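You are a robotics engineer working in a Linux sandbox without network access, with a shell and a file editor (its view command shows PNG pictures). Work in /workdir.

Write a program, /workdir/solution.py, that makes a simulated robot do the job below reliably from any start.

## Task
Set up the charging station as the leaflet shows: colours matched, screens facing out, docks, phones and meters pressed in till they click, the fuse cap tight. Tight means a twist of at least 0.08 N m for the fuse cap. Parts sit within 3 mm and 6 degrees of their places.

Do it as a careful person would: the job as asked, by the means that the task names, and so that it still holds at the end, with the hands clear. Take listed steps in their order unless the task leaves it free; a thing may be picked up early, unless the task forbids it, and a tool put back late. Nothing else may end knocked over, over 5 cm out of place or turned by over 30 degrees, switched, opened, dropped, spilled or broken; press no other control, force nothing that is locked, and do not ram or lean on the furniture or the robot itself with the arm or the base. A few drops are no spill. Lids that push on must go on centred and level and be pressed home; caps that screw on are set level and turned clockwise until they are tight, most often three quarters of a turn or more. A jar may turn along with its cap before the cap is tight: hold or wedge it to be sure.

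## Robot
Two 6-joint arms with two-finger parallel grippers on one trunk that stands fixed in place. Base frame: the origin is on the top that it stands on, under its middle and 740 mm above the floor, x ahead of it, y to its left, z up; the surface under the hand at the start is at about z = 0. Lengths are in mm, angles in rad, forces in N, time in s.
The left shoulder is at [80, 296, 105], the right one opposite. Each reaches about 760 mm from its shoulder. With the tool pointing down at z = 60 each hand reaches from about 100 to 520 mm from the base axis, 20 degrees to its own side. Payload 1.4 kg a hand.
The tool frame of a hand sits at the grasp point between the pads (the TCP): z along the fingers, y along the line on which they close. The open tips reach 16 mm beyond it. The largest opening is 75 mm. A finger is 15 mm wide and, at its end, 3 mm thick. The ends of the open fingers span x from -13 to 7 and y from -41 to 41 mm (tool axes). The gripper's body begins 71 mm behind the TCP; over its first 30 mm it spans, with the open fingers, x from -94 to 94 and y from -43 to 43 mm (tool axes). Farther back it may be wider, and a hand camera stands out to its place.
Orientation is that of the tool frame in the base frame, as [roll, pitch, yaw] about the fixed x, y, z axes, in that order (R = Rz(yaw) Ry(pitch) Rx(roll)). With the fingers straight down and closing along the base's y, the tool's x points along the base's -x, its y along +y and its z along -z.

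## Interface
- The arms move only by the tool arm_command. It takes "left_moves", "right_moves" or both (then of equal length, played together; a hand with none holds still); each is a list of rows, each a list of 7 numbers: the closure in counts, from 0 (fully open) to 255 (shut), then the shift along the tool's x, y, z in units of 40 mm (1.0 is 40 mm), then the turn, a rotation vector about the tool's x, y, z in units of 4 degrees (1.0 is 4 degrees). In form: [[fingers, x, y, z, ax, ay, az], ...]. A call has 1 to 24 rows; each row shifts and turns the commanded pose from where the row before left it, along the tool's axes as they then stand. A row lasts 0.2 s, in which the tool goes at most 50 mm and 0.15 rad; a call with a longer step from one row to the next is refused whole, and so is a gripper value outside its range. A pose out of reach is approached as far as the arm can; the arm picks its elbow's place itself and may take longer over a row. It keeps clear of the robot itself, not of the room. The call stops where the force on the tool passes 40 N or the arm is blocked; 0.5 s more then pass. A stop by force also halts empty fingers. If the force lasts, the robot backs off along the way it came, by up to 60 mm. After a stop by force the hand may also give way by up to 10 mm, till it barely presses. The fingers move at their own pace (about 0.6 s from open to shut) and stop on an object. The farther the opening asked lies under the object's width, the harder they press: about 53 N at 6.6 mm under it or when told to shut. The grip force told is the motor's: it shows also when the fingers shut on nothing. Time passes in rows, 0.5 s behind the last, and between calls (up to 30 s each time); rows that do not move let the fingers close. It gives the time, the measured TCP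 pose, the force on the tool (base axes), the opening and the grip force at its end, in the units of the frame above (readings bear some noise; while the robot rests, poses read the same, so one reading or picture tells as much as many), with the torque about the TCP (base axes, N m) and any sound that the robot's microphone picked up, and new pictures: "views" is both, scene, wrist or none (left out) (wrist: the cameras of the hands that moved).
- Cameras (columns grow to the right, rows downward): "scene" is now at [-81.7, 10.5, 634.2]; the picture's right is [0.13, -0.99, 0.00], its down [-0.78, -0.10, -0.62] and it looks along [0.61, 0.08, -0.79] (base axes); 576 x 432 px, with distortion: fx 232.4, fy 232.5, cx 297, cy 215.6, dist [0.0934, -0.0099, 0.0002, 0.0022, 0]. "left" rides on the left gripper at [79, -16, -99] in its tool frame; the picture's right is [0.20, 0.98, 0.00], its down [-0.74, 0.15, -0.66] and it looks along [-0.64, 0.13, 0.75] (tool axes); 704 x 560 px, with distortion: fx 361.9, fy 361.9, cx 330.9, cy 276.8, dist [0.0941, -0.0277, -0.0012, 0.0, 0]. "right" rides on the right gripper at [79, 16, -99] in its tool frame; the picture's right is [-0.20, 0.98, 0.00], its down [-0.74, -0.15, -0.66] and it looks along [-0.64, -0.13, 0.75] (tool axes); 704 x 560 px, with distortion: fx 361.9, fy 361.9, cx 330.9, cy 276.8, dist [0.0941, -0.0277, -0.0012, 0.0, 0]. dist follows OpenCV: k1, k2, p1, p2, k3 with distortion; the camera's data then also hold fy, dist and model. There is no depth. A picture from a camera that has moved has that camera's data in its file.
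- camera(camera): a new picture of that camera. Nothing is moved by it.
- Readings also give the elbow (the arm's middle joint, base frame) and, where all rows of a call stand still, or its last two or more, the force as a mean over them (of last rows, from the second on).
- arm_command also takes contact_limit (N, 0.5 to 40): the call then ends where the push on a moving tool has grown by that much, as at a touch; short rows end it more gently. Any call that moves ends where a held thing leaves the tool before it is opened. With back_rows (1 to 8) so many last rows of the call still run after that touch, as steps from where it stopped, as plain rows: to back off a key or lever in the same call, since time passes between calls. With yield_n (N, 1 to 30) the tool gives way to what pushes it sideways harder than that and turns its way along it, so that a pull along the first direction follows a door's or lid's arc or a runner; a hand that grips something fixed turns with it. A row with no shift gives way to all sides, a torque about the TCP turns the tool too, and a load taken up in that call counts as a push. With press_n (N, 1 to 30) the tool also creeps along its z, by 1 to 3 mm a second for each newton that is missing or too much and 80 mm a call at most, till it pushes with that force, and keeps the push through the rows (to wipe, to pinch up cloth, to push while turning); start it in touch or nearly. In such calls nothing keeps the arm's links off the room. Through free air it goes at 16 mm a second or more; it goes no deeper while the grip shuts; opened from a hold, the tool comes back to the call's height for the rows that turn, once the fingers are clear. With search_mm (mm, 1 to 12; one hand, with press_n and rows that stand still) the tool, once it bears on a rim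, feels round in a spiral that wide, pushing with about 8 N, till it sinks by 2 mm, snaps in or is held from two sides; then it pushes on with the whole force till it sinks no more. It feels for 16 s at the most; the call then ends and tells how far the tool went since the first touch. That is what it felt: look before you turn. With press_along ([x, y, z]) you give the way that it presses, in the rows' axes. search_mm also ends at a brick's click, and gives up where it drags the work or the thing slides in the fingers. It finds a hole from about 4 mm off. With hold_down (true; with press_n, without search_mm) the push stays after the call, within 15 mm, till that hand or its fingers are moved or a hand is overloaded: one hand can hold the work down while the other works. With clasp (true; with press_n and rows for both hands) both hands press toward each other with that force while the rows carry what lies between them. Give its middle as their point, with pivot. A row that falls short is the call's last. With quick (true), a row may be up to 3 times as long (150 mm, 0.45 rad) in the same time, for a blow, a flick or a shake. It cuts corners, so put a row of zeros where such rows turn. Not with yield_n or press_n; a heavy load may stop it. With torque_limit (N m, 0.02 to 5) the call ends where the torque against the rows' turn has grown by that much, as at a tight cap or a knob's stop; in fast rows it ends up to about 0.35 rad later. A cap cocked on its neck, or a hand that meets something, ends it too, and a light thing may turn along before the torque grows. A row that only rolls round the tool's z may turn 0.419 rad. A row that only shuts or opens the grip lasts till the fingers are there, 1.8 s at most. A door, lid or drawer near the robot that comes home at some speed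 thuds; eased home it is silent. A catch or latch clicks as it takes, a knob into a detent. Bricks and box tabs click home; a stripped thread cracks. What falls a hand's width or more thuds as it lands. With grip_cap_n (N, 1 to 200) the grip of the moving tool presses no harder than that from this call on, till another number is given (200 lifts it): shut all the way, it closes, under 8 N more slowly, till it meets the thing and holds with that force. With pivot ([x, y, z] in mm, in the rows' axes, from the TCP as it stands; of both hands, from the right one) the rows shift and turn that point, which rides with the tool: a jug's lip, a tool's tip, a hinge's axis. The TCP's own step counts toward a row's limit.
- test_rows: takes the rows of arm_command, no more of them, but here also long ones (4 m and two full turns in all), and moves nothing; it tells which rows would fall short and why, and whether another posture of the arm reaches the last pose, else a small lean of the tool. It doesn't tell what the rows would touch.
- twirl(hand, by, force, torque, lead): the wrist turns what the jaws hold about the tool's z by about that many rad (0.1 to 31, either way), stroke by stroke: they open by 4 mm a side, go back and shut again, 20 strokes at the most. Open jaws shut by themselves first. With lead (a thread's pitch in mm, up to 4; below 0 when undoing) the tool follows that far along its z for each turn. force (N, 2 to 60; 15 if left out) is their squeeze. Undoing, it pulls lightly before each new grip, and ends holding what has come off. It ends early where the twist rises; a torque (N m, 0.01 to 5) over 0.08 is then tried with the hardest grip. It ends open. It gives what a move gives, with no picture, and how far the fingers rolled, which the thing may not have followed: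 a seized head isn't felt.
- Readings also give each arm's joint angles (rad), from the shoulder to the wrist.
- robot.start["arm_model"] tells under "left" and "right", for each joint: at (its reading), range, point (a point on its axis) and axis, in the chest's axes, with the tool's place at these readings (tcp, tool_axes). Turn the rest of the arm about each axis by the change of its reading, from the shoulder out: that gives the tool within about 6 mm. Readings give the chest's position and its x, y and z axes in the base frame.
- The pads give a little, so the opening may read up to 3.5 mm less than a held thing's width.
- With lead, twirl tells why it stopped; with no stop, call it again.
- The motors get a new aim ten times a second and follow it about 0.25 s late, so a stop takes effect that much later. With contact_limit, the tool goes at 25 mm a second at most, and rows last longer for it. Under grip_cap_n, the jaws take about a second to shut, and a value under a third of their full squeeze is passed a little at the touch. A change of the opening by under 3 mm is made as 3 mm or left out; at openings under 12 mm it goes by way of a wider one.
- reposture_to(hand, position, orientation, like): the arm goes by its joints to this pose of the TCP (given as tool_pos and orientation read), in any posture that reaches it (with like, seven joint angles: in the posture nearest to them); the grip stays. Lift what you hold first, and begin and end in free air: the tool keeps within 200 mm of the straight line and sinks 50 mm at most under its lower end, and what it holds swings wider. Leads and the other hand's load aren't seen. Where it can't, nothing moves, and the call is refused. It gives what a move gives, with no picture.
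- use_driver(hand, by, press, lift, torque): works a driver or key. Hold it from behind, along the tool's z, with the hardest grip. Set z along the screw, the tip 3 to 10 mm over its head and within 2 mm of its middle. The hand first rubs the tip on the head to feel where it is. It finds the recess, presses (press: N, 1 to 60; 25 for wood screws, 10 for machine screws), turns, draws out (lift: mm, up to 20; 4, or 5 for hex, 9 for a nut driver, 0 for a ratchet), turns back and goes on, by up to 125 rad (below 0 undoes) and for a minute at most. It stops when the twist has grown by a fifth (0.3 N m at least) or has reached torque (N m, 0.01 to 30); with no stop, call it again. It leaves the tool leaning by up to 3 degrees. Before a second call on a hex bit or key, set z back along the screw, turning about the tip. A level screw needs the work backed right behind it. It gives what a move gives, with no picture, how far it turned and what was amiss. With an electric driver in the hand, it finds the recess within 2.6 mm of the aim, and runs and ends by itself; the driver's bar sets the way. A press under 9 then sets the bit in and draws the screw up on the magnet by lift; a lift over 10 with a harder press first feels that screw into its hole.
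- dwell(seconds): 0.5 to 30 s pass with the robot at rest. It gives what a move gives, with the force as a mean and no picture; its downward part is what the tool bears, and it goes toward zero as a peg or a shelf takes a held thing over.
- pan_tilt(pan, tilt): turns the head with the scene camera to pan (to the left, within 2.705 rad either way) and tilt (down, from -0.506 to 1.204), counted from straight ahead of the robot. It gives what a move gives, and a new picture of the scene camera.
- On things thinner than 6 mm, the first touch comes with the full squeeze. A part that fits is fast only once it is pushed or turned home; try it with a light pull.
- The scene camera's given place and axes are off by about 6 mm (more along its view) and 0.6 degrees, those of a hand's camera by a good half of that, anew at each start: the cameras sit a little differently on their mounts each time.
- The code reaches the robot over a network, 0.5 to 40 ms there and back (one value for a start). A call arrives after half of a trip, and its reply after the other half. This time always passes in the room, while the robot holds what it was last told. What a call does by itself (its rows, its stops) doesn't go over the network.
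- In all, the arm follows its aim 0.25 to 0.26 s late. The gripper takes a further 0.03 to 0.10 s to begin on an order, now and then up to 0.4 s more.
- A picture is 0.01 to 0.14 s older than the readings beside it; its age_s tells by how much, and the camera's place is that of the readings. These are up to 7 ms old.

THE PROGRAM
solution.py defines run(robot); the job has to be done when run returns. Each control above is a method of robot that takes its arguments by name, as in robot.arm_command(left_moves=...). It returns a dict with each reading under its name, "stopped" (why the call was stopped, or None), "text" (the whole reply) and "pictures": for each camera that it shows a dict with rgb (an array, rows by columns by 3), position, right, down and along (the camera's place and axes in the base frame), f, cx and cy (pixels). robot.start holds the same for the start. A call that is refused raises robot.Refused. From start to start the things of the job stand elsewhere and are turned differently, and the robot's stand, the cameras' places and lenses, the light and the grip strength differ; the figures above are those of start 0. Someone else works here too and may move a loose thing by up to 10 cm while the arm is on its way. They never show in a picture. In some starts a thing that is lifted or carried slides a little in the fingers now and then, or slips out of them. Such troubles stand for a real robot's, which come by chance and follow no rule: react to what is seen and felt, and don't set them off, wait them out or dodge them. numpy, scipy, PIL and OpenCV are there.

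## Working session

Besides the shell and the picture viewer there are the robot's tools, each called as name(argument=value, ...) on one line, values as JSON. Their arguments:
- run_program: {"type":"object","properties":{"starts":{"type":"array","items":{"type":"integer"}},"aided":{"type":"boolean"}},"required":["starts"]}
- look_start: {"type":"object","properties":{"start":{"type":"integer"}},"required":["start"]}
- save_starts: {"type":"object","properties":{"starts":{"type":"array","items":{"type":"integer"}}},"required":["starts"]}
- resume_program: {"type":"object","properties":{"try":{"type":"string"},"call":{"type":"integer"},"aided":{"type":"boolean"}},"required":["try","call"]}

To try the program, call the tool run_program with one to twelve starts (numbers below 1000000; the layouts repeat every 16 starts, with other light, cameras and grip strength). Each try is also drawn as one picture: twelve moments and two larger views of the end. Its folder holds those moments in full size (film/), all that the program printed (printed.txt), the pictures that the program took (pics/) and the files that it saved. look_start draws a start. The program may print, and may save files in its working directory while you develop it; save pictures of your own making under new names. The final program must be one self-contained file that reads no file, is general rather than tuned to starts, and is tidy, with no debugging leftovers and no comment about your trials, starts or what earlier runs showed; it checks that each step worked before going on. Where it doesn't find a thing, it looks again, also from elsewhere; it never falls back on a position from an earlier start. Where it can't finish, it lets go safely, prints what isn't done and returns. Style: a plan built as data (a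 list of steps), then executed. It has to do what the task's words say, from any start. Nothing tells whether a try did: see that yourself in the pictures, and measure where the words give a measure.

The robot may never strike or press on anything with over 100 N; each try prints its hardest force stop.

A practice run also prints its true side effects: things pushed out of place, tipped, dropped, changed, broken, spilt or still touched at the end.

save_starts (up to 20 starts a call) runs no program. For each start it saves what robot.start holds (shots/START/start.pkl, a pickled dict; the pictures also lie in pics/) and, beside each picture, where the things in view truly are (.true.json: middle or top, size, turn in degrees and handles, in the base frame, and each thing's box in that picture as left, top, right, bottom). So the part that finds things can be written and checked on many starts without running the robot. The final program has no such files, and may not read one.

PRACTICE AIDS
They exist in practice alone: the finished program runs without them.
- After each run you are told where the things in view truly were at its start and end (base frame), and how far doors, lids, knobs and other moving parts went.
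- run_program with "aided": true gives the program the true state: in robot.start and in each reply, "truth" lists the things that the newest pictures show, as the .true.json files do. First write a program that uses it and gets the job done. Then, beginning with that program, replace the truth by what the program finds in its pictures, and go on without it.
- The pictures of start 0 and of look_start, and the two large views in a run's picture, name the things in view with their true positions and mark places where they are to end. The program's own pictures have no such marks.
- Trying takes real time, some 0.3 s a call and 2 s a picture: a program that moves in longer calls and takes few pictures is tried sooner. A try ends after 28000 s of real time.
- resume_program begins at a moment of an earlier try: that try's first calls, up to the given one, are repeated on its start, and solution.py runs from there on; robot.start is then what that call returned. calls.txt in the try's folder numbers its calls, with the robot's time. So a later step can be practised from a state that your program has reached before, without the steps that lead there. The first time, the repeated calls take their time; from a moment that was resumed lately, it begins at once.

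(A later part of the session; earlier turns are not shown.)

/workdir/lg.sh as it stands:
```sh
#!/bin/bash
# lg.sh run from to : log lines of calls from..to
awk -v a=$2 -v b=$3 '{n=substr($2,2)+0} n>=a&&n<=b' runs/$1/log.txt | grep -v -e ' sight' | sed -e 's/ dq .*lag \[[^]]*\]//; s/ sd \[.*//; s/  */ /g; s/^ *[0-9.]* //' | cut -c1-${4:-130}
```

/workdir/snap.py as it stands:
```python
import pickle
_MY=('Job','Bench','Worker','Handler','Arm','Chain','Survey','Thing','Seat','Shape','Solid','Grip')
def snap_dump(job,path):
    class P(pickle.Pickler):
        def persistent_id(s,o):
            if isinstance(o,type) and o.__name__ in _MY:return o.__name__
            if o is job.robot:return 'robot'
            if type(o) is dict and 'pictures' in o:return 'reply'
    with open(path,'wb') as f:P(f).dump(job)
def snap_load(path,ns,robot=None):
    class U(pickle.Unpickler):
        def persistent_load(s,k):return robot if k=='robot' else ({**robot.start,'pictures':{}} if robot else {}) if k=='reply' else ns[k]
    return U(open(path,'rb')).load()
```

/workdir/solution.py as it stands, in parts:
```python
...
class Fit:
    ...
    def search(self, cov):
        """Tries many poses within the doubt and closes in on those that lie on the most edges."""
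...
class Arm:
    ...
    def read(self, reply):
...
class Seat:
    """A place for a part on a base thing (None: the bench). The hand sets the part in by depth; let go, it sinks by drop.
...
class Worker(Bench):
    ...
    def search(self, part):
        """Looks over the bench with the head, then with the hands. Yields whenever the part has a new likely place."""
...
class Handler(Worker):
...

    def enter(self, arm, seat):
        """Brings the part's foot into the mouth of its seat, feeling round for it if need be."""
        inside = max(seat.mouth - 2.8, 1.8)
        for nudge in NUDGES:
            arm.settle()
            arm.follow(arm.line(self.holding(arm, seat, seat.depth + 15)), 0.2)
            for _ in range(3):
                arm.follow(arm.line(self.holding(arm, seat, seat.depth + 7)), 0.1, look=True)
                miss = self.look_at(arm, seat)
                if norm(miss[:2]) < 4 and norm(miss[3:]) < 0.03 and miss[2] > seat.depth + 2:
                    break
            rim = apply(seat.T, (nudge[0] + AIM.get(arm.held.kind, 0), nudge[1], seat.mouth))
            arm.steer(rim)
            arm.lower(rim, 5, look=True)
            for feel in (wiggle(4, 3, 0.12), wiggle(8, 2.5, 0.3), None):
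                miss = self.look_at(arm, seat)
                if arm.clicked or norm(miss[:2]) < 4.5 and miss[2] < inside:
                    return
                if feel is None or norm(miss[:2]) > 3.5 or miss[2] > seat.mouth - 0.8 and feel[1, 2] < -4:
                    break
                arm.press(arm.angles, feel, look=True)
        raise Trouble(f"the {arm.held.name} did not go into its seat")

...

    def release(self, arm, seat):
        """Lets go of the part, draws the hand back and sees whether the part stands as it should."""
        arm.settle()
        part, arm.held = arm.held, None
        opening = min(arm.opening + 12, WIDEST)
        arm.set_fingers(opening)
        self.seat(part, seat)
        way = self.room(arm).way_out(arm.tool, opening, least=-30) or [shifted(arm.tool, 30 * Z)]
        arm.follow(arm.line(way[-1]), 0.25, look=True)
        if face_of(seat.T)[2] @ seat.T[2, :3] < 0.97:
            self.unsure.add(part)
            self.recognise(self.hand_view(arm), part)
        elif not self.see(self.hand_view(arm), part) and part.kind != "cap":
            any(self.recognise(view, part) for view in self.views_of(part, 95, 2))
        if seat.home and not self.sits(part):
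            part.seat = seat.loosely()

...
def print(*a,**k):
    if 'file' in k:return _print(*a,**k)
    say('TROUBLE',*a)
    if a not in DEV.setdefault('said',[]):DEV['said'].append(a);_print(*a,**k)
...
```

```bash
cd /workdir && cat src/65_bench.py src/50_survey.py
```

```text
# ---------------------------------------------------------------- keeping track of the bench

SLOT_PLAY = {"phone": spread((0.8, 0.8, 0.3), (0.7, 2, 1)), "rest": spread((0.8, 0.8, 0.3), (0.7, 2.5, 1)),
             "meter": spread((1.2, 1.2, 0.5), (5, 5, 4)), "fuse": spread((0.6, 0.6, 0.3), (3, 3, 0.1))}
SNUG = spread((0.25, 0.25, 0.6), (0.4, 0.8, 0.5))
GRIP_PLAY, GRIP_SLIDE = spread((1.2, 0.7, 1.2), (1.2, 2, 1.5)), spread((4, 1, 4), (2, 8, 3))
GRIP_CREEP = spread((0.3, 0.15, 0.3), (0.2, 0.5, 0.25))


def level_doubt(mm, yaw, lean=0.7):
    """The doubt of something that stands about level on the bench."""
    return spread((mm, mm, 0.7 + lean / 2), (lean, lean, yaw))


class Bench:
    """The things of the job and their seats, found and followed in pictures."""

    def __init__(self, robot):
        self.robot, self.arms = robot, [Arm(robot, side) for side in ("left", "right")]
        self.station, self.leaflet = Thing("station", "station", STATION), Thing("leaflet", "leaflet", LEAFLET)
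        self.racks = {kind: Thing(kind + " rack", "rack", rack_shape(kind)) for kind in RACKS}
        self.fuse, self.cap = Thing("fuse", "fuse", FUSE), Thing("fuse cap", "cap", CAP)
        self.rests = [Thing("back rest", "rest", REST) for _ in BAYS]
        self.meters = [Thing("meter", "meter", METER) for _ in BAYS]
        self.docks = {bay: Thing(bay + " dock", "dock", dock_shape(bay)) for bay in BAYS}
        self.phones = {bay: Thing(bay + " phone", "phone", phone_shape(bay)) for bay in BAYS}
        stock = {"phone": self.phones.values(), "rest": self.rests, "meter": [*self.meters, self.fuse]}
        self.things = [self.station, self.leaflet, *self.racks.values(), self.cap, *self.docks.values(),
                       *itertools.chain(*stock.values())]
        self.slots = {}
        for kind, parts in stock.items():
            (_, _, top), feet = RACKS[kind]
            for part, foot in zip(parts, feet):
                part.seat = Seat(self.racks[kind], pose(foot), top - foot[2], SLOT_PLAY[part.kind])
                self.slots.setdefault(part.kind, []).append(part.seat)
        self.seats = {
            "fuse": Seat(self.station, pose((*HOLDER, -4)), 13.5, spread(0.3, (1.5, 1.5, 0.1)), home=True, drop=8.4),
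            "cap": Seat(self.station, pose((*HOLDER, 6.5)), 13.5, spread((0.3, 0.3, 2), (1, 1, 0.1)), home=True, mouth=3.5)}
        for bay, y in BAYS.items():
            for kind, depth in (("rest", 20), ("dock", 8.5), ("meter", 10)):
                self.seats[kind, bay] = Seat(self.station, pose((HOLES[kind][0], y, -depth)), depth, SNUG,
                                             home=True, clicks=kind != "rest")
            self.seats["phone", bay] = Seat(self.docks[bay], pose((10, 0, 20.1)), 6.4, SNUG, home=True, clicks=True)
        self.survey, self.unsure, self.missing = Survey(self.arms, self.things), {self.racks["phone"]}, set()
        self.setbacks = {arm: [] for arm in self.arms}

    def other(self, arm):
        return self.arms[arm is self.arms[0]]

    def room(self, arm, other_parked=True):
        other = self.other(arm)
        return Room(arm, other.chain.forward(other.parked if other_parked else other.angles)[0][0], self.things, self.survey)

    def parts_in(self, base):
        return [part for part in self.things if part.seat and part.seat.base is base]

    def occupant(self, seat):
        return next((part for part in self.things if seat.same(part.seat)), None)

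    def put(self, thing, T, cov):
        """Notes that a thing lies on the bench at T, with all that is in it. cov goes by the bench's axes."""
        A = carry_over(pose(R=T[:3, :3]))
        self.survey.put(thing, T, A @ cov @ A.T)
        for part in self.parts_in(thing):
            self.seat(part, part.seat)
        if thing.kind in HANDLING:
            thing.seat = Seat(None, T)

    def suspect(self, part, spot):
        """Notes that a loose part lies near a spot, in a way that is not known."""
        self.put(part, flat_pose(*spot), level_doubt(8, 0.1, 1.5))
        self.unsure.add(part)

    def seat(self, part, seat):
        part.seat = seat
        self.survey.put(part, shifted(seat.T, -seat.drop * Z), seat.play, seat.base)

    def others(self, thing):
        return [(other.shape, other.T, min(1.5 + self.survey.sway(other, thing) / 2, 6)) for other in self.things
                if other is not thing and other.T is not None]

    def see(self, view, thing):
        """Looks for a thing where it is believed to be, and learns from it if it is there."""
        if thing.T is None:
            return False
        doubt = self.survey.doubt(view, thing)
        fit = Fit(view, thing.shape, thing.T, 2 * doubt + 4 * thing.roughness, self.others(thing))
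        if np.trace(doubt[:3, :3]) > 30 and fit.support > 0.5:
            fit = Fit(view, thing.shape, fit.T, 0.2 * doubt + 4 * thing.roughness, self.others(thing))
        return self.accept(view, thing, fit)

    def accept(self, view, thing, fit):
        count, support = {"station": (45, 0.8), "rack": (18, 0.8), "leaflet": (60, 0.5)}.get(thing.kind, (20, 0.65))
        good = fit.count >= count and fit.support >= support
        if good:
            self.survey.learn(view, thing, fit)
        return good

    def head_view(self, pan=0.12, tilt=1.0):
        return self.survey.view(self.robot.pan_tilt(pan=pan, tilt=tilt)["pictures"]["scene"])

    def hand_view(self, arm):
        """A view from the hand, from its last move if that took one, set right by the station or else by what stands in it."""
        if arm.side not in (arm.reply.get("pictures") or {}):
            arm.reply = {**arm.reply, "pictures": self.robot.camera(camera=arm.side)["pictures"]}
        view = self.survey.view(arm.reply["pictures"][arm.side], arm)
        view.holds_part = arm.held is not None and self.see_held(view)
        view.shows_station = self.see(view, self.station)
        for part in self.things if not view.shows_station else ():
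            if at_home(part) and part.kind in ("phone", "rest", "meter"):
                self.see(view, part)
        return view

    def see_held(self, view):
        """Measures how the part sits in the hand. What was known of that is kept, unless the part has plainly slid."""
        arm = view.arm
        tool, back = view.T @ inv(arm.mount), carry_over(inv(pose(PINCH)) @ arm.in_hand)
        snug, loose, creep = (back @ play @ back.T for play in (GRIP_PLAY, GRIP_SLIDE, GRIP_CREEP))
        arm.hold_doubt = snug if arm.hold_doubt is None else arm.hold_doubt + creep
        held, view.blinds = view.blinds[1:], view.blinds[:1]
        others = [(thing.shape, thing.T, 1.0) for thing in self.things if thing.T is not None]
        fit = Fit(view, arm.held.shape, tool @ arm.in_hand, snug, others)
        if fit.support < 0.8:
            wide = Fit(view, arm.held.shape, tool @ arm.in_hand, loose, others)
            fit = wide if wide.support > max(fit.support + 0.08, 0.7) else fit
        if fit.count < 15 or fit.support < (0.64 if fit.count < 200 else 0.55):
            view.blinds += held
            return False
        soften = np.linalg.inv(np.eye(6) + fit.info @ arm.held.roughness)
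        pull = soften @ (fit.info + fit.prior) @ gap(fit.guess, fit.T)
        steady, slid = (np.linalg.inv(soften @ fit.info + prior) for prior in (np.linalg.inv(arm.hold_doubt), fit.prior))
        arm.hold_doubt = slid if pull @ (slid - steady) @ pull > 14 else steady
        arm.in_hand = arm.in_hand @ step(arm.hold_doubt @ pull)
        self.survey.locate(view)
        return True

    def mount_camera(self, arm):
        """Finds where the camera sits on the hand, from the fingers in its picture."""
        view = View(arm.reply["pictures"][arm.side], arm.gains)
        view.T, view.blinds = arm.nominal_mount, [(PALM, np.eye(4), 0)]
        A = carry_over(inv(view.T))
        fit = Fit(view, finger_shape(round(arm.opening)), np.eye(4), A @ spread((2, 2, 4), 0.3) @ A.T)
        if fit.support > arm.mount_support:
            arm.mount, arm.mount_support = inv(fit.T) @ arm.nominal_mount, fit.support

    def spot_station(self, view):
        """Finds the station in a view that may be far off, first by its coloured labels."""
        known = self.station.T is not None
        matches = (shake_sketch(view, station_sketch(), self.station.T, self.survey.doubt(view, self.station)) if known
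                   else spot_sketch(view, station_sketch(), STATION_TOP, (-8, 0, 8)))
        for T in matches[:3]:
            if not known:
                self.survey.put(self.station, T, spread((40, 40, 0.3), (0.1, 0.1, 5)))
            doubt = self.survey.doubt(view, self.station) + known * spread(4, 2)
            for shape, share in ((LABELS, 0.4), (STATION, 0.15), (STATION, 0.05), (STATION, 0.02)):
                fit = Fit(view, shape, T, doubt * share, self.others(self.station))
                T = fit.T
            if self.accept(view, self.station, fit):
                return True
        if not known:
            self.station.T = None
        return False

    def spot_rack(self, view, rack):
        """Finds a rack afresh. A match from the head that its edges do not confirm is kept for a closer look."""
        kind, saved = rack.name.split()[0], self.survey.save()
        feet = [part.seat.offset[:3, 3] for part in self.parts_in(rack) if part.kind == kind]
        matches = spot_sketch(view, rack_sketch(kind, feet), MAT, range(-40, 41, 10), None if rack.T is None else rack.T[:3, 3])
        for T in matches:
            self.put(rack, T, level_doubt(12, 4))
            if self.see(view, rack):
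                return True
        self.survey.restore(saved)
        if matches and not view.arm:
            self.put(rack, matches[0], level_doubt(12, 4))
        return False

    def blobs(self, view, part):
        """Spots on the bench, then on the station, where the view shows something that may be the part, the likeliest first."""
        known = [(apply(thing.T, solid.points), 9) for thing in self.things[2:]
                 if thing.T is not None and thing is not part and thing.kind != "dock" for solid in thing.shape.solids]
        known.append((apply(self.leaflet.T, [(x, y, z) for x, z in ((14, 23), (160, 258)) for y in (-213, 213)]), 0))
        station = [(apply(self.station.T, solid.points), 4) for solid in STATION.solids]
        look, size = ("dark", 23) if part.kind == "cap" else (part.name.split()[0], 38)
        spots = [spot - 13 * Z for spot in spot_blobs(view, look, size, BENCH_TOP + 13, known + station)
                 if -600 < spot[1] - self.station.T[1, 3] < 500]
        if part.kind == "dock":
            label = apply(self.station.T, [(x, BAYS[look] + y, 0) for x in (-7, 7) for y in (-27, 27)])
            spots += [spot - 13 * Z for spot in spot_blobs(view, look, size, STATION_TOP + 13, known + [(label, 3)])
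                      if depth_in(apply(inv(self.station.T), spot), *self.station.blocks[0]) < 25]
        return spots

    def identify(self, view, part, spot):
        """Fits a loose part to a blob: lying flat on any of its faces or, failing that, propped up on something."""
        self.suspect(part, spot)
        if part.kind == "cap":
            fit = Fit(view, part.shape, part.T, self.survey.doubt(view, part), self.others(part))
            return fit.support > 0.75 and fit.seen > 0.4 and self.accept(view, part, fit)
        for lean in (3, 16):
            fit = self.best_way(view, part, spot, self.survey.doubt(view, part) + level_doubt(0, 14, lean))
            if fit:
                face = face_of(fit.T)
                level = resting(part, face, np.r_[apply(fit.T, part.middle)[:2], spot[2]], yaw_of(fit.T[:3, :3] @ face.T))
                self.put(part, level if lean < 5 else fit.T, level_doubt(7, 5, lean))
                return self.accept(view, part, fit)
        return False

    def best_way(self, view, part, spot, doubt):
        """The fit of the way in which a part lies at a spot, if one way is clearly the right one."""
        others = self.others(part)
        patch = Patch(view, spot + 13 * Z, 42, part.name.split()[0], others)

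        def rated(T, share):
            A = carry_over(inv(part.T) @ T)
            fit = Fit(view, part.shape, T, share * A @ doubt @ A.T, others)
            return patch.misfit(part.shape, fit.T) + 0.2 * (1 - fit.support), fit

        ways = [rated(resting(part, face, spot, yaw), 1) for face in FACES for yaw in np.radians(range(0, 360, 30))]
        ways.sort(key=lambda way: way[0])
        ways = sorted(ways + [rated(fit.T, 0.3) for _, fit in ways[:10]], key=lambda way: way[0])
        misfit, best = ways[0]
        rival = min(other for other, fit in ways if norm(gap(best.T, fit.T)[3:]) > 0.5)
        return best if misfit < min(0.22, rival - 0.035) and best.support > 0.72 and best.seen > 0.2 else None

    def sort_phones(self, view):
        """Tells by their colours which phone stands in which slot of the rack."""
        seats = [phone.seat for phone in self.phones.values()]
        rim = [(x, y, z) for x, z in ((0, 124), (-5, 122)) for y in range(-20, 21, 4)]
        pixels = [view.project(apply(seat.T, rim))[None] for seat in seats]
        shares = np.array([[view.sample(uv, colour_maps(view)[bay]).mean() for uv in pixels] for bay in BAYS])
        order = max(itertools.permutations(range(len(BAYS))), key=lambda slots: shares[range(len(BAYS)), slots].sum())
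        for phone, slot in zip(self.phones.values(), order):
            self.seat(phone, seats[slot])
        return shares[range(len(BAYS)), order].min() > 0.25

# ---------------------------------------------------------------- calibration

ERROR_DOUBT = np.array([[35, 25, 25, 50, 40, 70], [0.1, 1.5, 2.5, 6, 6, 3], [1.2, 1, 1, 1.2, 1.2, 1.2], [2.5, 2, 2.5, 4, 4, 4]]) / 1000
HEAD_DOUBT, HEAD_TURN = spread((5, 5, 9), 0.6), spread(1.0, 0.15)


class Survey:
    """A Kalman filter over the errors of both arms and of the head camera, and over the poses of all things."""

    def __init__(self, arms, things):
        self.arms, self.things, self.head = arms, things, np.zeros(6)
        self.cov = block_diag(*map(self.first_doubt, arms), HEAD_DOUBT, np.zeros((6 * len(things),) * 2))
        sizes = [ERROR_DOUBT.size] * len(arms) + [6] * (len(things) + 1)
        self.slot = {key: np.arange(end - size, end) for key, size, end in zip([*arms, None, *things], sizes, np.cumsum(sizes))}
        self.last = {arm: arm.q for arm in arms}

    @staticmethod
    def first_doubt(arm):
        """The joints may be far off, but in such a way that the fingertips are not."""
        cov = np.diag(ERROR_DOUBT.ravel() ** 2)
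        H = np.tile(arm.chain.jacobian(arm.q)[0, :3], 4) * arm.error_terms(arm.q, 0.0).ravel()
        return cov - cov @ H.T @ np.linalg.solve(H @ cov @ H.T + np.diag([14, 14, 6]) ** 2, H @ cov)

    def put(self, thing, T, cov, on=None):
        """Starts afresh with a thing at T, give or take cov. It shares the doubt of what it stands on."""
        own, base = self.slot[thing], self.slot[on]
        A = carry_over(inv(on.T) @ T) if on else np.zeros((6, 6))
        shared = A @ self.cov[base]
        self.cov[own], self.cov[:, own] = shared, shared.T
        self.cov[np.ix_(own, own)] = shared[:, base] @ A.T + cov
        thing.T = T

    def save(self):
        return self.cov.copy(), [thing.T for thing in self.things]

    def restore(self, saved):
        """Takes back what has been put since saving."""
        self.cov = saved[0].copy()
        for thing, T in zip(self.things, saved[1]):
            thing.T = T

    def view(self, picture, arm=None):
        """A view from the head or an arm as it stands. The arm's local error fades with the way that it has gone."""
        view = View(picture, arm.gains if arm else None)
        view.arm = arm
        if arm:
            local, keep = self.slot[arm][-6:], (0.6 if arm.held else 0.93) * np.exp(-norm(arm.q - self.last[arm]) / 0.6)
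            self.cov[local] *= keep
            self.cov[:, local] *= keep
            self.cov[local, local] += (1 - keep ** 2) * ERROR_DOUBT[-1] ** 2
            arm.errors[-1] *= keep
            view.q, view.terms, self.last[arm] = arm.q, arm.error_terms(arm.q, arm.slack)[0], arm.q
        else:
            self.cov[np.ix_(self.slot[None], self.slot[None])] += HEAD_TURN
        self.locate(view)
        return view

    def locate(self, view):
        """Sets the view's pose, and how it moves with each of its errors."""
        arm = view.arm
        if not arm:
            view.T, view.slopes = view.read @ step(self.head), np.eye(6)
            return
        true = view.q + (view.terms * arm.errors).sum(0)
        tool = arm.chain.forward(true)[0][0]
        view.T = tool @ arm.mount
        J = block_diag(view.T[:3, :3].T, view.T[:3, :3].T) @ arm.chain.jacobian(true, arm.mount[:3, 3])[0]
        view.slopes = np.tile(J, 4) * view.terms.ravel()
        view.blinds = [(shape, tool @ T, grow) for shape, T, grow in arm.blinds()]

    def slopes(self, view, thing):
        """How the pose that a thing has in a view changes with the unknowns."""
        H = np.zeros((6, len(self.cov)))
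        H[:, self.slot[view.arm]] = -carry_over(inv(view.T) @ thing.T) @ view.slopes
        H[:, self.slot[thing]] = np.eye(6)
        return H

    def doubt(self, view, thing):
        H = self.slopes(view, thing)
        return H @ self.cov @ H.T

    def sway(self, thing, against):
        """The doubt in mm of a thing's place on the bench, measured from another."""
        H = np.c_[np.eye(6), -carry_over(inv(against.T) @ thing.T)][:2]
        both = np.r_[self.slot[thing], self.slot[against]]
        return np.sqrt(abs(np.trace(H @ self.cov[np.ix_(both, both)] @ H.T)))

    def learn(self, view, thing, fit):
        weight = np.linalg.solve(np.eye(6) + fit.info @ thing.roughness, fit.info)
        seen, done = inv(view.T) @ fit.T, np.zeros(len(self.cov))
        for _ in range(3):
            H = self.slopes(view, thing)
            gain = self.cov @ H.T @ np.linalg.solve(np.eye(6) + weight @ H @ self.cov @ H.T, weight)
            change = gain @ (gap(thing.T, view.T @ seen) + H @ done) - done
            done += change
            self.head = self.head + change[self.slot[None]]
            for arm in self.arms:
                arm.errors = arm.errors + change[self.slot[arm]].reshape(-1, 6)
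            for other in self.things:
                other.T = None if other.T is None else other.T @ step(change[self.slot[other]])
            self.locate(view)
        self.cov -= gain @ H @ self.cov
        self.cov = (self.cov + self.cov.T) / 2
```

```bash
cd /workdir && for s in 33 35 47; do echo == $s; head -c 1500 runs/027_start$s/printed.txt; echo; done
```

```text
== 33
the fuse cap did not go into its seat; trying another way
the fuse cap: the fuse cap slipped out of the hand
LOST fuse cap [ 431. -339.   42.] #123
the fuse cap: the fuse cap was not found
the fuse cap: no fuse cap got into its seat
tightening the fuse cap: the fuse cap is not on the holder
the red bay's back rest: the back rest was not where it had been
the yellow bay's back rest: the back rest was not where it had been
the yellow bay's back rest: the back rest slipped out of the hand
LOST back rest [456.  32.  53.] #570
the green bay's back rest: the back rest was not found
the blue bay's back rest: no back rest got into its seat
the yellow bay's back rest: the back rest was not found
the green bay's back rest: no back rest got into its seat
the yellow bay's back rest: no grip was found for the back rest
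the green bay's back rest: no grip was found for the back rest
the blue bay's back rest: no grip was found for the back rest
the blue dock did not go into its seat; trying another way
the blue dock: no blue dock got into its seat
not done: the fuse cap, tightening the fuse cap, the yellow bay's back rest, the green bay's back rest, the blue bay's back rest
clock 7576 calls 3999 cpu 1464

== 35
the fuse cap did not go into its seat; trying another way
fetching the green dock: the green dock was not where it had been
the yellow dock: the yellow dock was not found
the yellow dock: no yellow dock got into its seat
the blue dock: the blue dock has moved
the blue dock: no blue dock got into its seat
the yellow dock: the fingers missed the yellow dock
the yellow dock: the yellow dock was not where it had been
the blue phone: the blue dock is not in its place
the yellow phone: the yellow dock is not in its place
the red bay's meter: the meter was not found
the yellow bay's meter: the meter was not found
the yellow bay's meter: no meter got into its seat
the green bay's meter: no meter got into its seat
the blue bay's meter: no meter got into its seat
not done: the yellow dock, the blue dock, the blue phone, the yellow phone, the red bay's meter, the yellow bay's meter, the green bay's meter, the blue bay's meter
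clock 5659 calls 2471 cpu 1706

== 47
the fuse cap did not go into its seat; trying another way
the way to the seat of the fuse cap is blocked; trying another way
the fuse cap: there is no place for the fuse cap
LOST fuse cap [408.   4.  47.] #126
the fuse cap: the fuse cap was not found
the fuse cap: no fuse cap got into its seat
tightening the fuse cap: the fuse cap is not on the holder
the red phone: the red phone was not found
the red phone: no red phone got into its seat
not done: the fuse cap, tightening the fuse cap, the red phone
clock 2050 calls 1071 cpu 232
```

```bash
cd /workdir && cat devtail.py | head -120; diff <(cat src_020/75_job.py) src/75_job.py | head -5; ls runs | grep -E '^02[2-5]'
```

```text
# ---- dev only
import pickle,os,sys,time,traceback
np.set_printoptions(precision=2,suppress=True,linewidth=200)
_src=open('/workdir/dev.py').read();exec(_src[_src.index('def show'):_src.index('from mont')])
DEV=dict(clock=0,n=0,job=None,log=None,pic=0,last=None,img=True)
def say(*a):
    print('%6.1f #%d'%(DEV['clock'],DEV['n']),*a,file=DEV['log'],flush=True)
class Tap:
    def __init__(s,r):
        s.r=r;s.start=r.start;s.Refused=r.Refused;s.f=open('tape.pkl','wb') if not isinstance(r,Replay) else None
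        if s.f:pickle.dump(r.start,s.f)
    def __getattr__(s,name):
        def call(**k):
            rep=getattr(s.r,name)(**k);DEV['n']+=1;DEV['clock']=rep.get('clock',DEV['clock']);DEV['last']=rep
            if s.f:
                r2=dict(rep);r2['pictures']={c:{**p,'rgb':cv2.imencode('.png',np.asarray(p['rgb']),[16,1])[1]} for c,p in (rep.get('pictures') or {}).items()};pickle.dump((name,k,r2),s.f);s.f.flush()
            extra=[l for l in rep.get('text','').splitlines() if not l.startswith(('left','right','clock','chest','head','stops so far'))]
            if (extra or rep.get('stopped')) and name!='camera':say('   TEXT',name,rep.get('stopped'),extra)
            return rep
        return call
class Replay:
    class Refused(Exception):pass
    def __init__(s,d):s.f=open(d+'/tape.pkl','rb');s.start=pickle.load(s.f)
    def __getattr__(s,name):
        def call(**k):
            n,k0,rep=pickle.load(s.f);assert n==name,(n,name)
            for p in rep['pictures'].values():p['rgb']=cv2.imdecode(p['rgb'],1)
            return rep
        return call
exec(open('/workdir/snap.py').read())
def snapshot(j):
    if DEV['img']:os.makedirs('snap',exist_ok=True);snap_dump(j,'snap/%d.pkl'%DEV['n'])
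def resume(d,n,live):
    j=snap_load('/workdir/runs/%s/snap/%d.pkl'%(d,n),globals(),live);say('RESUMED')
    for a in j.arms:a.read(a.reply)
    return j
_print=print
def print(*a,**k):
    if 'file' in k:return _print(*a,**k)
    say('TROUBLE',*a)
    if a not in DEV.setdefault('said',[]):DEV['said'].append(a);_print(*a,**k)
def before(cls,name,fn):
    old=getattr(cls,name)
    def new(self,*a,**k):fn(self,*a,**k);return old(self,*a,**k)
    setattr(cls,name,new)
before(Job,'attempt',lambda j,st:(say('STEP',st.what),snapshot(j)))
before(Job,'recover',lambda j:snapshot(j))
before(Handler,'route',lambda j,*a:snapshot(j))
before(Handler,'place',lambda j,*a:snapshot(j))
def _lost(j,part,place):
    say('LOST',part.name,place[:3,3]);os.path.exists('/workdir/exp.py') or _print('LOST',part.name,place[:3,3].round(),'#%d'%DEV['n'])

before(Job,'lost',_lost)
def wrap_method(cls,name,after):
    old=getattr(cls,name)
    def new(self,*a,**k):
        r=old(self,*a,**k);after(self,r,*a,**k);return r
    setattr(cls,name,new)
FITS=[]
def _acc(b,r,v,t,f):
    FITS.append((v,f))
    if f.count>=6:say('   fit',t.name,'ok' if r else 'NO',f.count,'%.2f'%f.support,gap(f.guess,f.T)*np.repeat([1,57.3],3))
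wrap_method(Bench,'accept',_acc)
_F=Fit.__init__
def _fi(s,*a,**k):_F(s,*a,**k);DEV['fits']=DEV.get('fits',[])[-1:]+[s]
Fit.__init__=_fi
def _held(b,r,v):
    f=DEV['fits'][-1] if DEV['fits'][-1].shape is not DEV['fits'][-2].shape or DEV['fits'][-1].view is not DEV['fits'][-2].view or DEV['fits'][-1].support>max(.7,DEV['fits'][-2].support+.08) else DEV['fits'][-2];FITS.append((v,f));say('   held',r,f.count,'%.2f'%f.support,gap(f.guess,f.T)*np.repeat([1,57.3],3))
wrap_method(Bench,'see_held',_held)
def flush_pics():
    if FITS and DEV['img']:
        v=FITS[0][0];os.makedirs('dbg',exist_ok=True);cv2.imwrite('dbg/%04d.jpg'%v.n,show(v,[f for _,f in FITS],flip=v.arm is not None),[1,92])
    FITS.clear()
_V=Survey.view
def _view(s,p,arm=None):
    flush_pics();v=_V(s,p,arm);v.n=DEV['n'];return v
Survey.view=_view
wrap_method(Handler,'look_at',lambda j,r,a,s:say('  miss',r*np.repeat([1,57.3],3),'depth',s.depth,'F',a.force))
def _rt(j,r,ps,s,*a):p=r[0];say('ROUTE',p.name,p.T[:3,3],'%.0f'%np.degrees(yaw_of(p.T)),[(g.arm.side,'t%.0f z%.0f w%.0f'%(np.degrees(np.arccos(-g.T[2,2])),apply(g.T,PINCH)[2],g.width),s.T[:2,3]) for g,s in r[1]])
wrap_method(Handler,'route',_rt)
def _fol(a,r,path,pace=1,**k):
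    want=np.reshape(path,(-1,6))[-1];T=a.chain.forward(want)[0][0];pt=a.in_hand[:3,3] if a.held else PINCH
    say('    move',a.side[0],pace,'err',apply(a.tool,pt)-apply(T,pt),'dq',((a.angles-want)*1000).round(),'lag',((a.aim-a.q)*1000).round(),r or '')
wrap_method(Arm,'follow',_fol)
wrap_method(Arm,'press',lambda a,r,g,f,**k:say('    wiggle' if len(f)>11 else '    press',-f[:,2].min(),apply(a.tool,a.foot)-apply(a.chain.forward(g)[0][0],a.foot),'F',a.force,r or ''))
wrap_method(Arm,'sight',lambda a,r,p:say('      sight',(r*1000)[[1,3,4]].round(),apply(a.tool,a.foot)-p))
wrap_method(Arm,'lower',lambda a,r,p,b,**k:say('    lower',apply(a.tool,a.foot)-p,'F',a.force))
wrap_method(Arm,'set_fingers',lambda a,r,o,**k:say('    fingers',o,a.opening,a.reply[a.side+'_grip_force']))
wrap_method(Job,'stroke',lambda j,r,a,*x:say('STROKE',r,a.reply[a.side+'_moment']))
_run=run
def run(robot):
    DEV['log']=open('log.txt','w');t0=time.process_time();robot=Tap(robot)
    try:
        if os.path.exists('/workdir/exp.py'):
            open('exp.py','w').write(open('/workdir/exp.py').read());exec(open('/workdir/exp.py').read(),globals());experiment(robot,int(os.getcwd().split('start')[-1]))
        else:_run(robot)
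    except Exception:
        say(traceback.format_exc());print(traceback.format_exc()[-400:])
    flush_pics();print('clock %.0f calls %d cpu %.0f'%(DEV['clock'],DEV['n'],time.process_time()-t0))
4c4,5
< NUDGES = [(0, 0), (0, 0), (1.5, 0), (-1.5, 0), (0, 1.2), (0, -1.2), (3, 0), (-3, 0)]
---
> AIM = {"meter": -1.1, "rest": -0.4}  # where the foot slips in best, from the middle of the mouth
> NUDGES = [(0, 0), (0, 0), (-1.5, 0), (1.5, 0), (0, 1.2), (0, -1.2), (-3, 0), (3, 0)]
022_start33
022_start34
022_start35
022_start36
022_start38
022_start39
022_start40
022_start42
022_start43
022_start44
022_start45
022_start46
023_start42
024_start42
025_start44
```

```bash
cd /workdir && grep -n -e STEP -e ROUTE -e TROUBLE runs/027_start33/log.txt | head -10 | cut -c1-200; ./lg.sh 027_start33 45 80 150 | head -90
```

```text
1:   0.0 #0 STEP surveying the bench
10:   7.6 #3 STEP aiming the left hand
16:  20.8 #7 STEP aiming the right hand
23:  32.9 #13 STEP the fuse
24:  32.9 #13 ROUTE fuse [ 306.92 -341.23    7.43] 4 [('right', 't20 z30 w6', array([ 444.27, -186.78]))]
60:  59.7 #31 STEP the fuse cap
63:  64.6 #33 ROUTE fuse cap [ 406.93 -387.48    0.52] 0 [('right', 't16 z17 w22', array([ 446.85, -184.73]))]
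257: 195.4 #119 TROUBLE the fuse cap did not go into its seat; trying another way
260: 200.7 #122 TROUBLE the fuse cap: the fuse cap slipped out of the hand
356: 447.3 #235 TROUBLE the fuse cap: the fuse cap was not found
#45 lower [ 0.03 -0.31 -0.49] F [-3.6 -0.5 1.6]
#45 held False 45 0.51 [-0.18 -0.01 -0.93 -0.47 -0.05 0.04]
#45 fit station ok 536 0.93 [-0.11 -0.29 -0.48 -0.08 0.05 -0.06]
#45 miss [ 0.13 -0.07 3.11 1.52 2.08 0.23] depth 13.5 F [-3.6 -0.5 1.6]
#46 wiggle 4.0 [0.41 0.07 0.09] F [-2.1 -0.3 0.7] 
#46 held False 48 0.46 [-0.4 0.05 -0.82 -0.44 0.22 -0.06]
#46 fit station ok 533 0.94 [-0.05 0.04 0.28 0.14 -0.05 0.11]
#46 miss [ 0.07 -0.1 3.08 1.46 2.16 0.09] depth 13.5 F [-2.1 -0.3 0.7]
#48 move r 0.2 err [ 1.28 -0.4 3.61] 
#49 move r 0.1 err [-0.26 -0.42 0.1 ] 
#49 held True 46 1.00 [ 1.01 -0.44 -1.64 -0.81 -1.84 0.15]
#49 fit station ok 670 0.94 [-0.74 -0.09 -1.05 -0.06 0.13 0.04]
#49 miss [ 0.54 -0.69 20.16 -0.78 -1.34 0.03] depth 13.5 F [ 0.5 -0.3 1.6]
#51 lower [ 1.06 -0.06 2.36] F [-3. 0.3 3.2]
#51 held False 51 0.59 [-0.43 0.3 -3.5 -0.04 -0.28 -0.17]
#51 fit station ok 570 0.93 [ 0.37 -0.36 0.4 0.16 0.03 -0.1 ]
#51 miss [ 0.7 -0.52 5.54 0.36 0.11 0.14] depth 13.5 F [-3. 0.3 3.2]
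#52 wiggle 4.0 [ 0.66 -1.09 -0.04] F [-1.1 0. 2.2] 
#52 held False 51 0.61 [-0.58 0.24 -3.43 -0.34 0.27 -0.14]
#52 fit station ok 568 0.93 [ 1.04 -1.27 -0.19 0.04 -0.06 -0.14]
#52 miss [ 0.75 -0.46 5.48 0.35 0.09 0.33] depth 13.5 F [-1.1 0. 2.2]
#54 move r 0.2 err [-0.39 -0.19 1.74] 
#55 move r 0.1 err [-1.04 0.29 1.08] 
#55 held True 49 0.94 [ 0.25 -0.15 -3.98 -0.59 -0.68 0.4 ]
#55 fit station ok 648 0.94 [-0.55 0.47 0.26 0.06 0.01 0.11]
#55 miss [-0.81 0.02 17.61 -0.58 -0.54 0.23] depth 13.5 F [0.7 0.7 0.8]
#58 lower [-0.11 0.11 -0.13] F [-3.2 -1.1 1.6]
#58 held False 48 0.60 [ 0.31 -0.09 -0.5 0.02 -0.33 -0.21]
#58 fit station ok 548 0.94 [-0.04 0.39 0.02 0.01 -0. 0.03]
#58 miss [-1.91 -0.1 3.35 0.59 1.01 0.21] depth 13.5 F [-3.2 -1.1 1.6]
#59 wiggle 4.0 [ 1.75 -0.19 -0.6 ] F [-0.5 0.3 1.8] 
#59 held False 54 0.52 [-0.41 0.09 -1. -0.37 0.64 0.29]
#59 fit station ok 566 0.95 [ 1.15 -1.88 -0.79 -0.05 -0.02 -0.18]
#59 miss [ 0.24 -0.23 3.2 0.66 0.34 0.38] depth 13.5 F [-0.5 0.3 1.8]
#61 move r 0.2 err [ -1.45 1.33 -23.28] 
#62 move r 0.1 err [ -0.97 1.24 -15.43] 
#62 held False 50 0.54 [-0.13 -0. -1.26 -0.64 0.79 0.18]
#62 fit station ok 569 0.95 [-1.13 0.52 1.41 -0.01 0.04 0.05]
#62 miss [ 0.1 -0.12 3.62 0.65 0.71 0.13] depth 13.5 F [ -2.4 1.7 -14.4]
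#63 move r 0.1 err [ 0.1 0.19 -16.8 ] 
#63 held False 50 0.54 [-0.22 0.08 -1.16 -0.52 0.6 0.15]
#63 fit station ok 569 0.96 [-0.33 -0.04 0.4 -0.04 -0.02 0. ]
#63 miss [ 0.09 -0.14 3.55 0.67 0.7 0.13] depth 13.5 F [ -0.5 0.9 -14. ]
#64 move r 0.1 err [ -0.01 -0.09 -17.01] 
#64 held False 50 0.54 [ 0.03 -0.06 -1.36 -0.65 0.42 0.13]
#64 fit station ok 569 0.96 [-0.4 -0.25 0.28 -0.04 0.01 -0.02]
#64 miss [ 0.1 -0.14 3.49 0.67 0.68 0.14] depth 13.5 F [ -0.2 -0.5 -14.7]
#71 lower [ 0.22 -0.79 -1.24] F [-2.6 -0.3 3.3]
#71 held False 50 0.58 [ 0.18 -0.07 -1.45 -0.53 0.1 0.12]
#71 fit station ok 569 0.96 [ 0.38 0.31 -0.76 0.03 -0.02 0.02]
#71 miss [ 0.18 -0.23 3.36 0.69 0.66 0.16] depth 13.5 F [-2.6 -0.3 3.3]
#72 wiggle 4.0 [ 0.41 -1.13 -0.22] F [0.3 0.3 3.4] 
#72 held False 50 0.54 [-0.15 0.03 -1.22 -0.53 0.64 0.09]
#72 fit station ok 569 0.96 [ 0.64 -1.04 -0.15 0.07 -0.01 -0.07]
#72 miss [ 0.14 -0.24 3.29 0.69 0.64 0.16] depth 13.5 F [0.3 0.3 3.4]
#74 move r 0.2 err [ -0.97 -0.25 -23.94] 
#75 move r 0.1 err [ -0.53 0.09 -15.92] 
#75 held False 50 0.54 [-0.11 0.02 -1.24 -0.51 0.57 0.1 ]
#75 fit station ok 569 0.97 [-0.43 -0.23 1.19 0.07 0.05 -0.06]
#75 miss [ 0.03 -0.14 3.56 0.68 0.74 0.14] depth 13.5 F [ 0.3 0. -12.9]
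#76 move r 0.1 err [ -0.2 0.41 -16.97] 
#76 held False 50 0.54 [-0.26 0.06 -1.16 -0.57 0.75 0.12]
#76 fit station ok 569 0.95 [-0.57 0.07 0.39 0.01 0.08 0.01]
#76 miss [ 0.11 -0.15 3.51 0.67 0.73 0.16] depth 13.5 F [ -0.6 -1. -15.3]
#77 move r 0.1 err [ 0.05 0.38 -16.9 ] 
#77 held False 50 0.56 [-0.19 0.06 -1.18 -0.54 0.61 0.11]
#77 fit station ok 569 0.97 [-0.59 0.17 0.45 0.02 0.01 0.05]
#77 miss [ 0.09 -0.14 3.49 0.68 0.76 0.15] depth 13.5 F [ -0.3 0. -14.5]
```

```bash
cd /workdir && python - <<'E'
import re
for d in ('022_start33','027_start33'):
    s=open(f'runs/{d}/solution.py').read()
    i=s.index('    def enter(');j=s.index('    def release(')
    if d.startswith('022'):print(s[i:j])
    print(re.search(r'"cap": Seat.*',s).group(0))
E
for d in runs/022_start* runs/027_start*; do echo -n "$d: "; awk '/STEP the fuse cap/{f=1} /STEP tightening/{f=0} f' $d/log.txt | grep -e ' miss ' -e ' lower ' | sed 's/.*miss \[ *\([^ ]*\) *\([^ ]*\) *\([^ ]*\).*/\3/; s/.*lower.*/L/' | head -14 | tr '\n' ' '; echo; done
```

```text
    def enter(self, arm, seat):
        """Brings the part's foot into the mouth of its seat, feeling round for it if need be."""
        inside = max(seat.mouth - 2.8, 1.8)
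        for nudge in NUDGES:
            arm.settle()
            arm.follow(arm.line(self.holding(arm, seat, seat.depth + 15)), 0.2)
            for _ in range(3):
                arm.follow(arm.line(self.holding(arm, seat, seat.depth + 7)), 0.1, look=True)
                miss = self.look_at(arm, seat)
                if norm(miss[:2]) < 4 and norm(miss[3:]) < 0.03 and miss[2] > seat.depth + 2:
                    break
            rim = apply(seat.T, seat.mouth * Z) + (*nudge, 0)
            arm.steer(rim)
            arm.lower(rim, 5, look=True)
            for feel in (wiggle(4, 3, 0.12), wiggle(8, 2.5, 0.3), None):
                miss = self.look_at(arm, seat)
                if arm.clicked or norm(miss[:2]) < 4.5 and miss[2] < inside:
                    return
                if feel is None or norm(miss[:2]) > 3.5 or miss[2] > seat.mouth - 0.8 and feel[1, 2] < -4:
                    break
                arm.press(arm.angles, feel, look=True)
        self.setbacks[arm].append(self.holding(arm, seat, 0))
        raise Trouble(f"the {arm.held.name} did not go into its seat")

    def push_home(self, arm, seat):
        """Pushes the part down as far as it goes: harder and harder until it clicks, if it is to click."""
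        arm.follow(arm.line(self.holding(arm, seat, 0)), 0.1)
        home = arm.solve(self.holding(arm, seat, 0))[0][0]
        if seat.drop:
            return
        for force in range(6, 39, 4) if seat.clicks else (4, 8, 12) if seat.home else (3, 5):
            arm.press(home, pushes([force - 2, force]))
            if arm.clicked or (not seat.clicks and gap(seat.T, arm.tool @ arm.in_hand)[2] < 0.5):
                break
        arm.press(home, pushes(np.linspace(force, 2, 2 + force // 5)[1:]), look=True)
        self.look_at(arm, seat)


"cap": Seat(self.station, pose((*HOLDER, 6.5)), 13.5, spread((0.3, 0.3, 2), (1, 1, 0.1)), home=True, mouth=3.5)}
"cap": Seat(self.station, pose((*HOLDER, 6.5)), 13.5, spread((0.3, 0.3, 2), (1, 1, 0.1)), home=True, mouth=3.5)}
runs/022_start33: 32.23 21.59 L 1.95 1.84 1.83 20.56 L 1.57 1.6 
runs/022_start34: 30.63 20.74 L 3.22 1.64 1.81 
runs/022_start35: 31.15 19.14 L 1.54 1.27 
runs/022_start36: 29.95 20.24 L 2.91 2.55 2.5 2.58 1.05 0.65 L 0.37 0.49 
runs/022_start38: 31.65 20.85 L 2.5 1.69 0.91 
runs/022_start39: 31.41 19.23 L 2.86 1.54 1.48 
runs/022_start40: 29.27 20.33 L 1.78 1.8 
runs/022_start42: 29.38 20.16 L 2. 1.9 1.83 18.78 L 2.03 1.39 1.51 
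runs/022_start43: 28.38 20.96 L 3.16 2.91 19.71 L 3.59 1.68 1.33 
runs/022_start44: 30.14 22.1 L 1.47 1.38 
runs/022_start45: 32. 21.64 L 0.65 0.69 
runs/022_start46: 29.09 21.2 L 3.31 3.21 18.42 L 3.23 2.84 20.38 L 1.67 1.59 
runs/027_start33: 30.33 21.55 L 3.11 3.08 20.16 L 5.54 5.48 17.61 L 3.35 3.2 3.62 
runs/027_start34: 29.11 21.01 L 2.27 2.24 2.25 18.95 L 1.71 1.67 
runs/027_start35: 30.11 20.3 L 3.03 2.93 3.06 3.02 2.96 L 2.95 3.03 3.12 3.13 3.17 
runs/027_start36: 28.81 22.87 L 2.81 2.02 1.91 20.13 L 1.68 1.53 
runs/027_start37: 30.1 19.34 L 2.23 1.08 1.16 
runs/027_start42: 28.57 21.44 L 1.16 1.13 
runs/027_start44: 30.92 20.86 L 8.26 14.27 20.61 L 1.28 1.29 
runs/027_start45: 30.18 20.61 L 1.97 1.94 2.18 2.24 2.34 L 2.35 2.59 0.21 0.29 L 
runs/027_start46: 29.76 20.57 L 2.47 1.43 1.52 
runs/027_start47: 25.55 24.34 L 2.38 2.37 2.13 19.6 L -1.42 21.59 18.63 19.69 L 3.6 
```

```bash
cd /workdir && cat src/30_models.py | cut -c1-170; ./lg.sh 027_start35 33 125 150 | grep -v -e 'fit ' | sed -n 1,45p
```

```text
# ---------------------------------------------------------------- what the things look like

# A part's frame has its origin in the middle of its foot; set in place, x points away from the robot.
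# The station's frame lies on its top, in the middle of the row of coloured labels.
MAT, MAT_EDGE, STATION_TOP = 2.0, -186.0, 36.4
BAYS = dict(zip(COLOURS, (117.0, 39.0, -39.0, -117.0)))
HOLDER = (31.0, -181.0)
HOLES = {"rest": (50.62, 2.25, 25.32, 0.95), "dock": (31.0, 14.22, 20.17, 0.95), "meter": (-25.0, 2.37, 6.13, 1.3)}


def hole_marks(kind, bay):
    x, deep, wide, chamfer = HOLES[kind]
    return frame_marks((x, BAYS[bay], 0), deep * X, wide * Y, "dark", chamfer)


LABELS = Shape([], [m for bay, y in BAYS.items() for m in frame_marks((0, y, 0), 7 * X, 27 * Y, bay)])
HOUSING = Shape([slab(2, (19.2, -18.1, -17.2), 62.3, 180, 17.2, 6.2, 0.4, "any")],
                frame_marks((-43.07, -18.1, -17.4), 10.8 * Z, 165 * Y, "dark"))
FUSE_HOLDER = Shape([drum(9.85, (0, 4), "dark", HOLDER), drum(5.85, (4, 9.5), "dark", HOLDER)])
STATION = LABELS + HOUSING + FUSE_HOLDER + Shape([], [m for bay in BAYS for kind in HOLES for m in hole_marks(kind, bay)])
LEAFLET = Shape([Solid([(x + back, y, z) for x, z in ((0, 0), (160, 258)) for y in (-213, 213) for back in (0, 2)], "light")])


def dock_shape(colour):
    return Shape([box(14, 20, (0, 20.1), colour, 0.95), box((-14, -3.2), 20, (18, 26.2), colour, 0.95),
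                  slab(2, (10, 0, 23.3), 1.25, 4, 3.2, 1, 0, "not " + colour)])


def phone_shape(colour):
    return Shape([slab(0, (0, 0, 62), 29, 62, 5, 8.4, 1, colour)],
                 frame_marks((-5, 0, 62), 58 * Z, 25.75 * Y, "not " + colour, corner=6)
                 + frame_marks((-5, 0, 85.6), 8.2 * Z, 15.3 * Y, "light"))


REST = Shape([slab(0, (0, 0, 42.5), 25, 42.5, 2, 6.5, 0.5, "any")])
METER = Shape([slab(0, (0, 0, 36.85), 12, 25.25, 6.05, 2.1, 0.9, "any"), box(2.25, 6, (0, 13))],
              frame_marks((-6.05, 0, 35.87), 19.59 * Z, 9.66 * Y, "dark")
              + frame_marks((-6.05, 0, 43.24), 9.58 * Z, 8.1 * Y, "light")
              + frame_marks((0, 0, 62.1), 2.25 * X, 6.12 * Y, "dark"))
FUSE = Shape([drum(3.07, (0, 32), "any", sides=12)],
             ring_marks(3.1, 32, "any", on_top=True) + ring_marks(3.07, 26.3, "any") + ring_marks(3.07, 5.7, "any"))
CAP = Shape([Solid(np.r_[drum(10.95, (0, 18.7)).points, drum(9.6, (0, 20)).points], "dark")])

# Each rack: its half length, half width and height, and the feet of the things in it.
RACKS = {
    "phone": ((101, 40, 30), [(52 * k - 78, 0, 6) for k in range(4)]),
    "rest": ((84.3, 34.5, 26), [(44 * k - 66, 0, 6) for k in range(4)]),
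    "meter": ((22, 113, 20), [(0, 96 - 48 * k, 8) for k in range(4)] + [(0, -96, 6)]),
}


def rack_shape(kind):
    a, b, h = RACKS[kind][0]
    return Shape([slab(2, (0, 0, h / 2), a, b, h / 2, 5, 0.8, "dark")])


@functools.lru_cache
def finger_shape(opening):
    """Both fingers, from the tips to where they stop tapering, in the tool frame."""
    tip = [(6.2, 0, 13.6), (6.2, 2.7, 13.6), (-5.45, 0, 13.9), (-5.45, 2.7, 13.9)]
    knee = [(x, y, -10.2) for x in (5.35, -24.55) for y in (0, 7.4)]
    root = [(x, y, -48) for x in (5.8, -49) for y in (0, 22.4)]
    return Shape([Solid([(x, side * (y + opening / 2), z) for x, y, z in part], "dark")
                  for side in (-1, 1) for part in (tip + knee, knee + root)])


PALM = Shape([box((-94, 8), 90, (-105, -44))])
#34 move r 1.0 err [ 0.06 -0.5 0.35] 
#35 move r 0.3 err [-0.13 -0.12 1.8 ] 
#36 move r 0.2 err [0.03 0.55 1.09] 
#37 fingers 0 20.8 55.9
#38 move r 0.15 err [0.45 0.94 2.63] 
#38 held True 53 0.96 [ 0.17 -0.5 0.03 -1.51 -0.66 0.02]
#40 move r 0.7 err [ 0.53 1.17 -0.92] 
#40 held True 53 0.91 [ 0.21 0.27 -0.23 0.08 -0.47 0.16]
#40 miss [-0.49 2.4 30.11 0.53 -0. 0.15] depth 13.5 F [-4.8 -1. -1.7]
#42 move r 0.2 err [0.61 1.18 1.27] 
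#43 move r 0.1 err [0.28 1.02 0.05] 
#43 held True 53 0.96 [ 0.06 -0. -0.05 -0.36 -0.22 -0.38]
#43 miss [ 0.28 1.02 20.3 0.11 -0.07 -0.29] depth 13.5 F [2.5 0.8 0.8]
#44 lower [-1.12 -0.1 -1.06] F [-1.5 -0.7 2.5]
#44 held False 52 0.46 [ 0.5 0.43 -0.4 -0.19 0.31 -0.25]
#44 miss [-0.23 -1.02 3.03 -2.18 0.55 -0.29] depth 13.5 F [-1.5 -0.7 2.5]
#45 wiggle 4.0 [ 2.88 -1.3 0.01] F [1.3 1.8 4.6] 
#45 held False 54 0.57 [ 0.36 0.43 -1.73 -0.09 0.42 0.19]
#45 miss [ 0.98 0.41 2.93 -1.81 0.38 -0.4 ] depth 13.5 F [1.3 1.8 4.6]
#47 move r 0.2 err [ 0.26 -0.05 -23.66] 
#48 move r 0.1 err [ 0.49 -0.42 -16.04] 
#48 held False 54 0.57 [ 0.4 0.52 -1.79 0.25 0.11 0.11]
#48 miss [ 0.94 0.31 3.06 -1.51 0.27 -0.15] depth 13.5 F [ 6.1 3. -6.5]
#49 move r 0.1 err [ 0.84 0.14 -17.14] 
#49 held False 54 0.59 [ 0.19 0.35 -1.62 -0.07 0.31 0.01]
#49 miss [ 0.97 0.34 3.02 -1.51 0.27 -0.03] depth 13.5 F [ 3.4 2.1 -11.3]
#50 move r 0.1 err [ 1.04 -0.63 -17.65] 
#50 held False 54 0.54 [-0.32 -0.17 -1.15 -0.54 0.74 0.04]
#50 miss [ 0.96 0.34 2.96 -1.49 0.29 0.01] depth 13.5 F [ 3.8 1.8 -10.6]
#56 lower [ 0.78 -0.08 -2.15] F [-3.1 -0.9 2.1]
#56 held False 54 0.48 [-0.72 -0.55 -0.85 -0.77 0.7 -0.07]
#56 miss [ 0.96 0.42 2.95 -1.49 0.34 0.03] depth 13.5 F [-3.1 -0.9 2.1]
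#57 wiggle 4.0 [ 1.13 -1.18 0.45] F [0.2 0.6 3. ] 
#57 held False 54 0.59 [ 0.03 0.22 -1.58 0.06 0.43 0.04]
#57 miss [ 1.03 0.42 3.03 -1.5 0.35 0.09] depth 13.5 F [0.2 0.6 3. ]
#59 move r 0.2 err [ 0.07 -0.26 -23.97] 
#60 move r 0.1 err [ 0.17 0.55 -16.39] 
#60 held False 54 0.59 [ 0.1 0.26 -1.62 0.1 0.33 0.14]
#60 miss [ 0.96 0.4 3.12 -1.49 0.34 -0.34] depth 13.5 F [ 2.7 1.9 -7.9]
#61 move r 0.1 err [ 0.92 -0.36 -17.29] 
#61 held False 54 0.56 [-0.2 -0.05 -1.39 -0.21 0.24 -0.06]
#61 miss [ 0.99 0.41 3.13 -1.49 0.34 -0.21] depth 13.5 F [ 1.9 1.7 -11.8]
#62 move r 0.1 err [ 0.74 -0.06 -17.36] 
#62 held False 54 0.52 [-0.22 -0.06 -1.41 -0.22 0.34 -0.04]
#62 miss [ 0.99 0.4 3.17 -1.5 0.32 -0.09] depth 13.5 F [ 2.5 0.2 -10.7]
```

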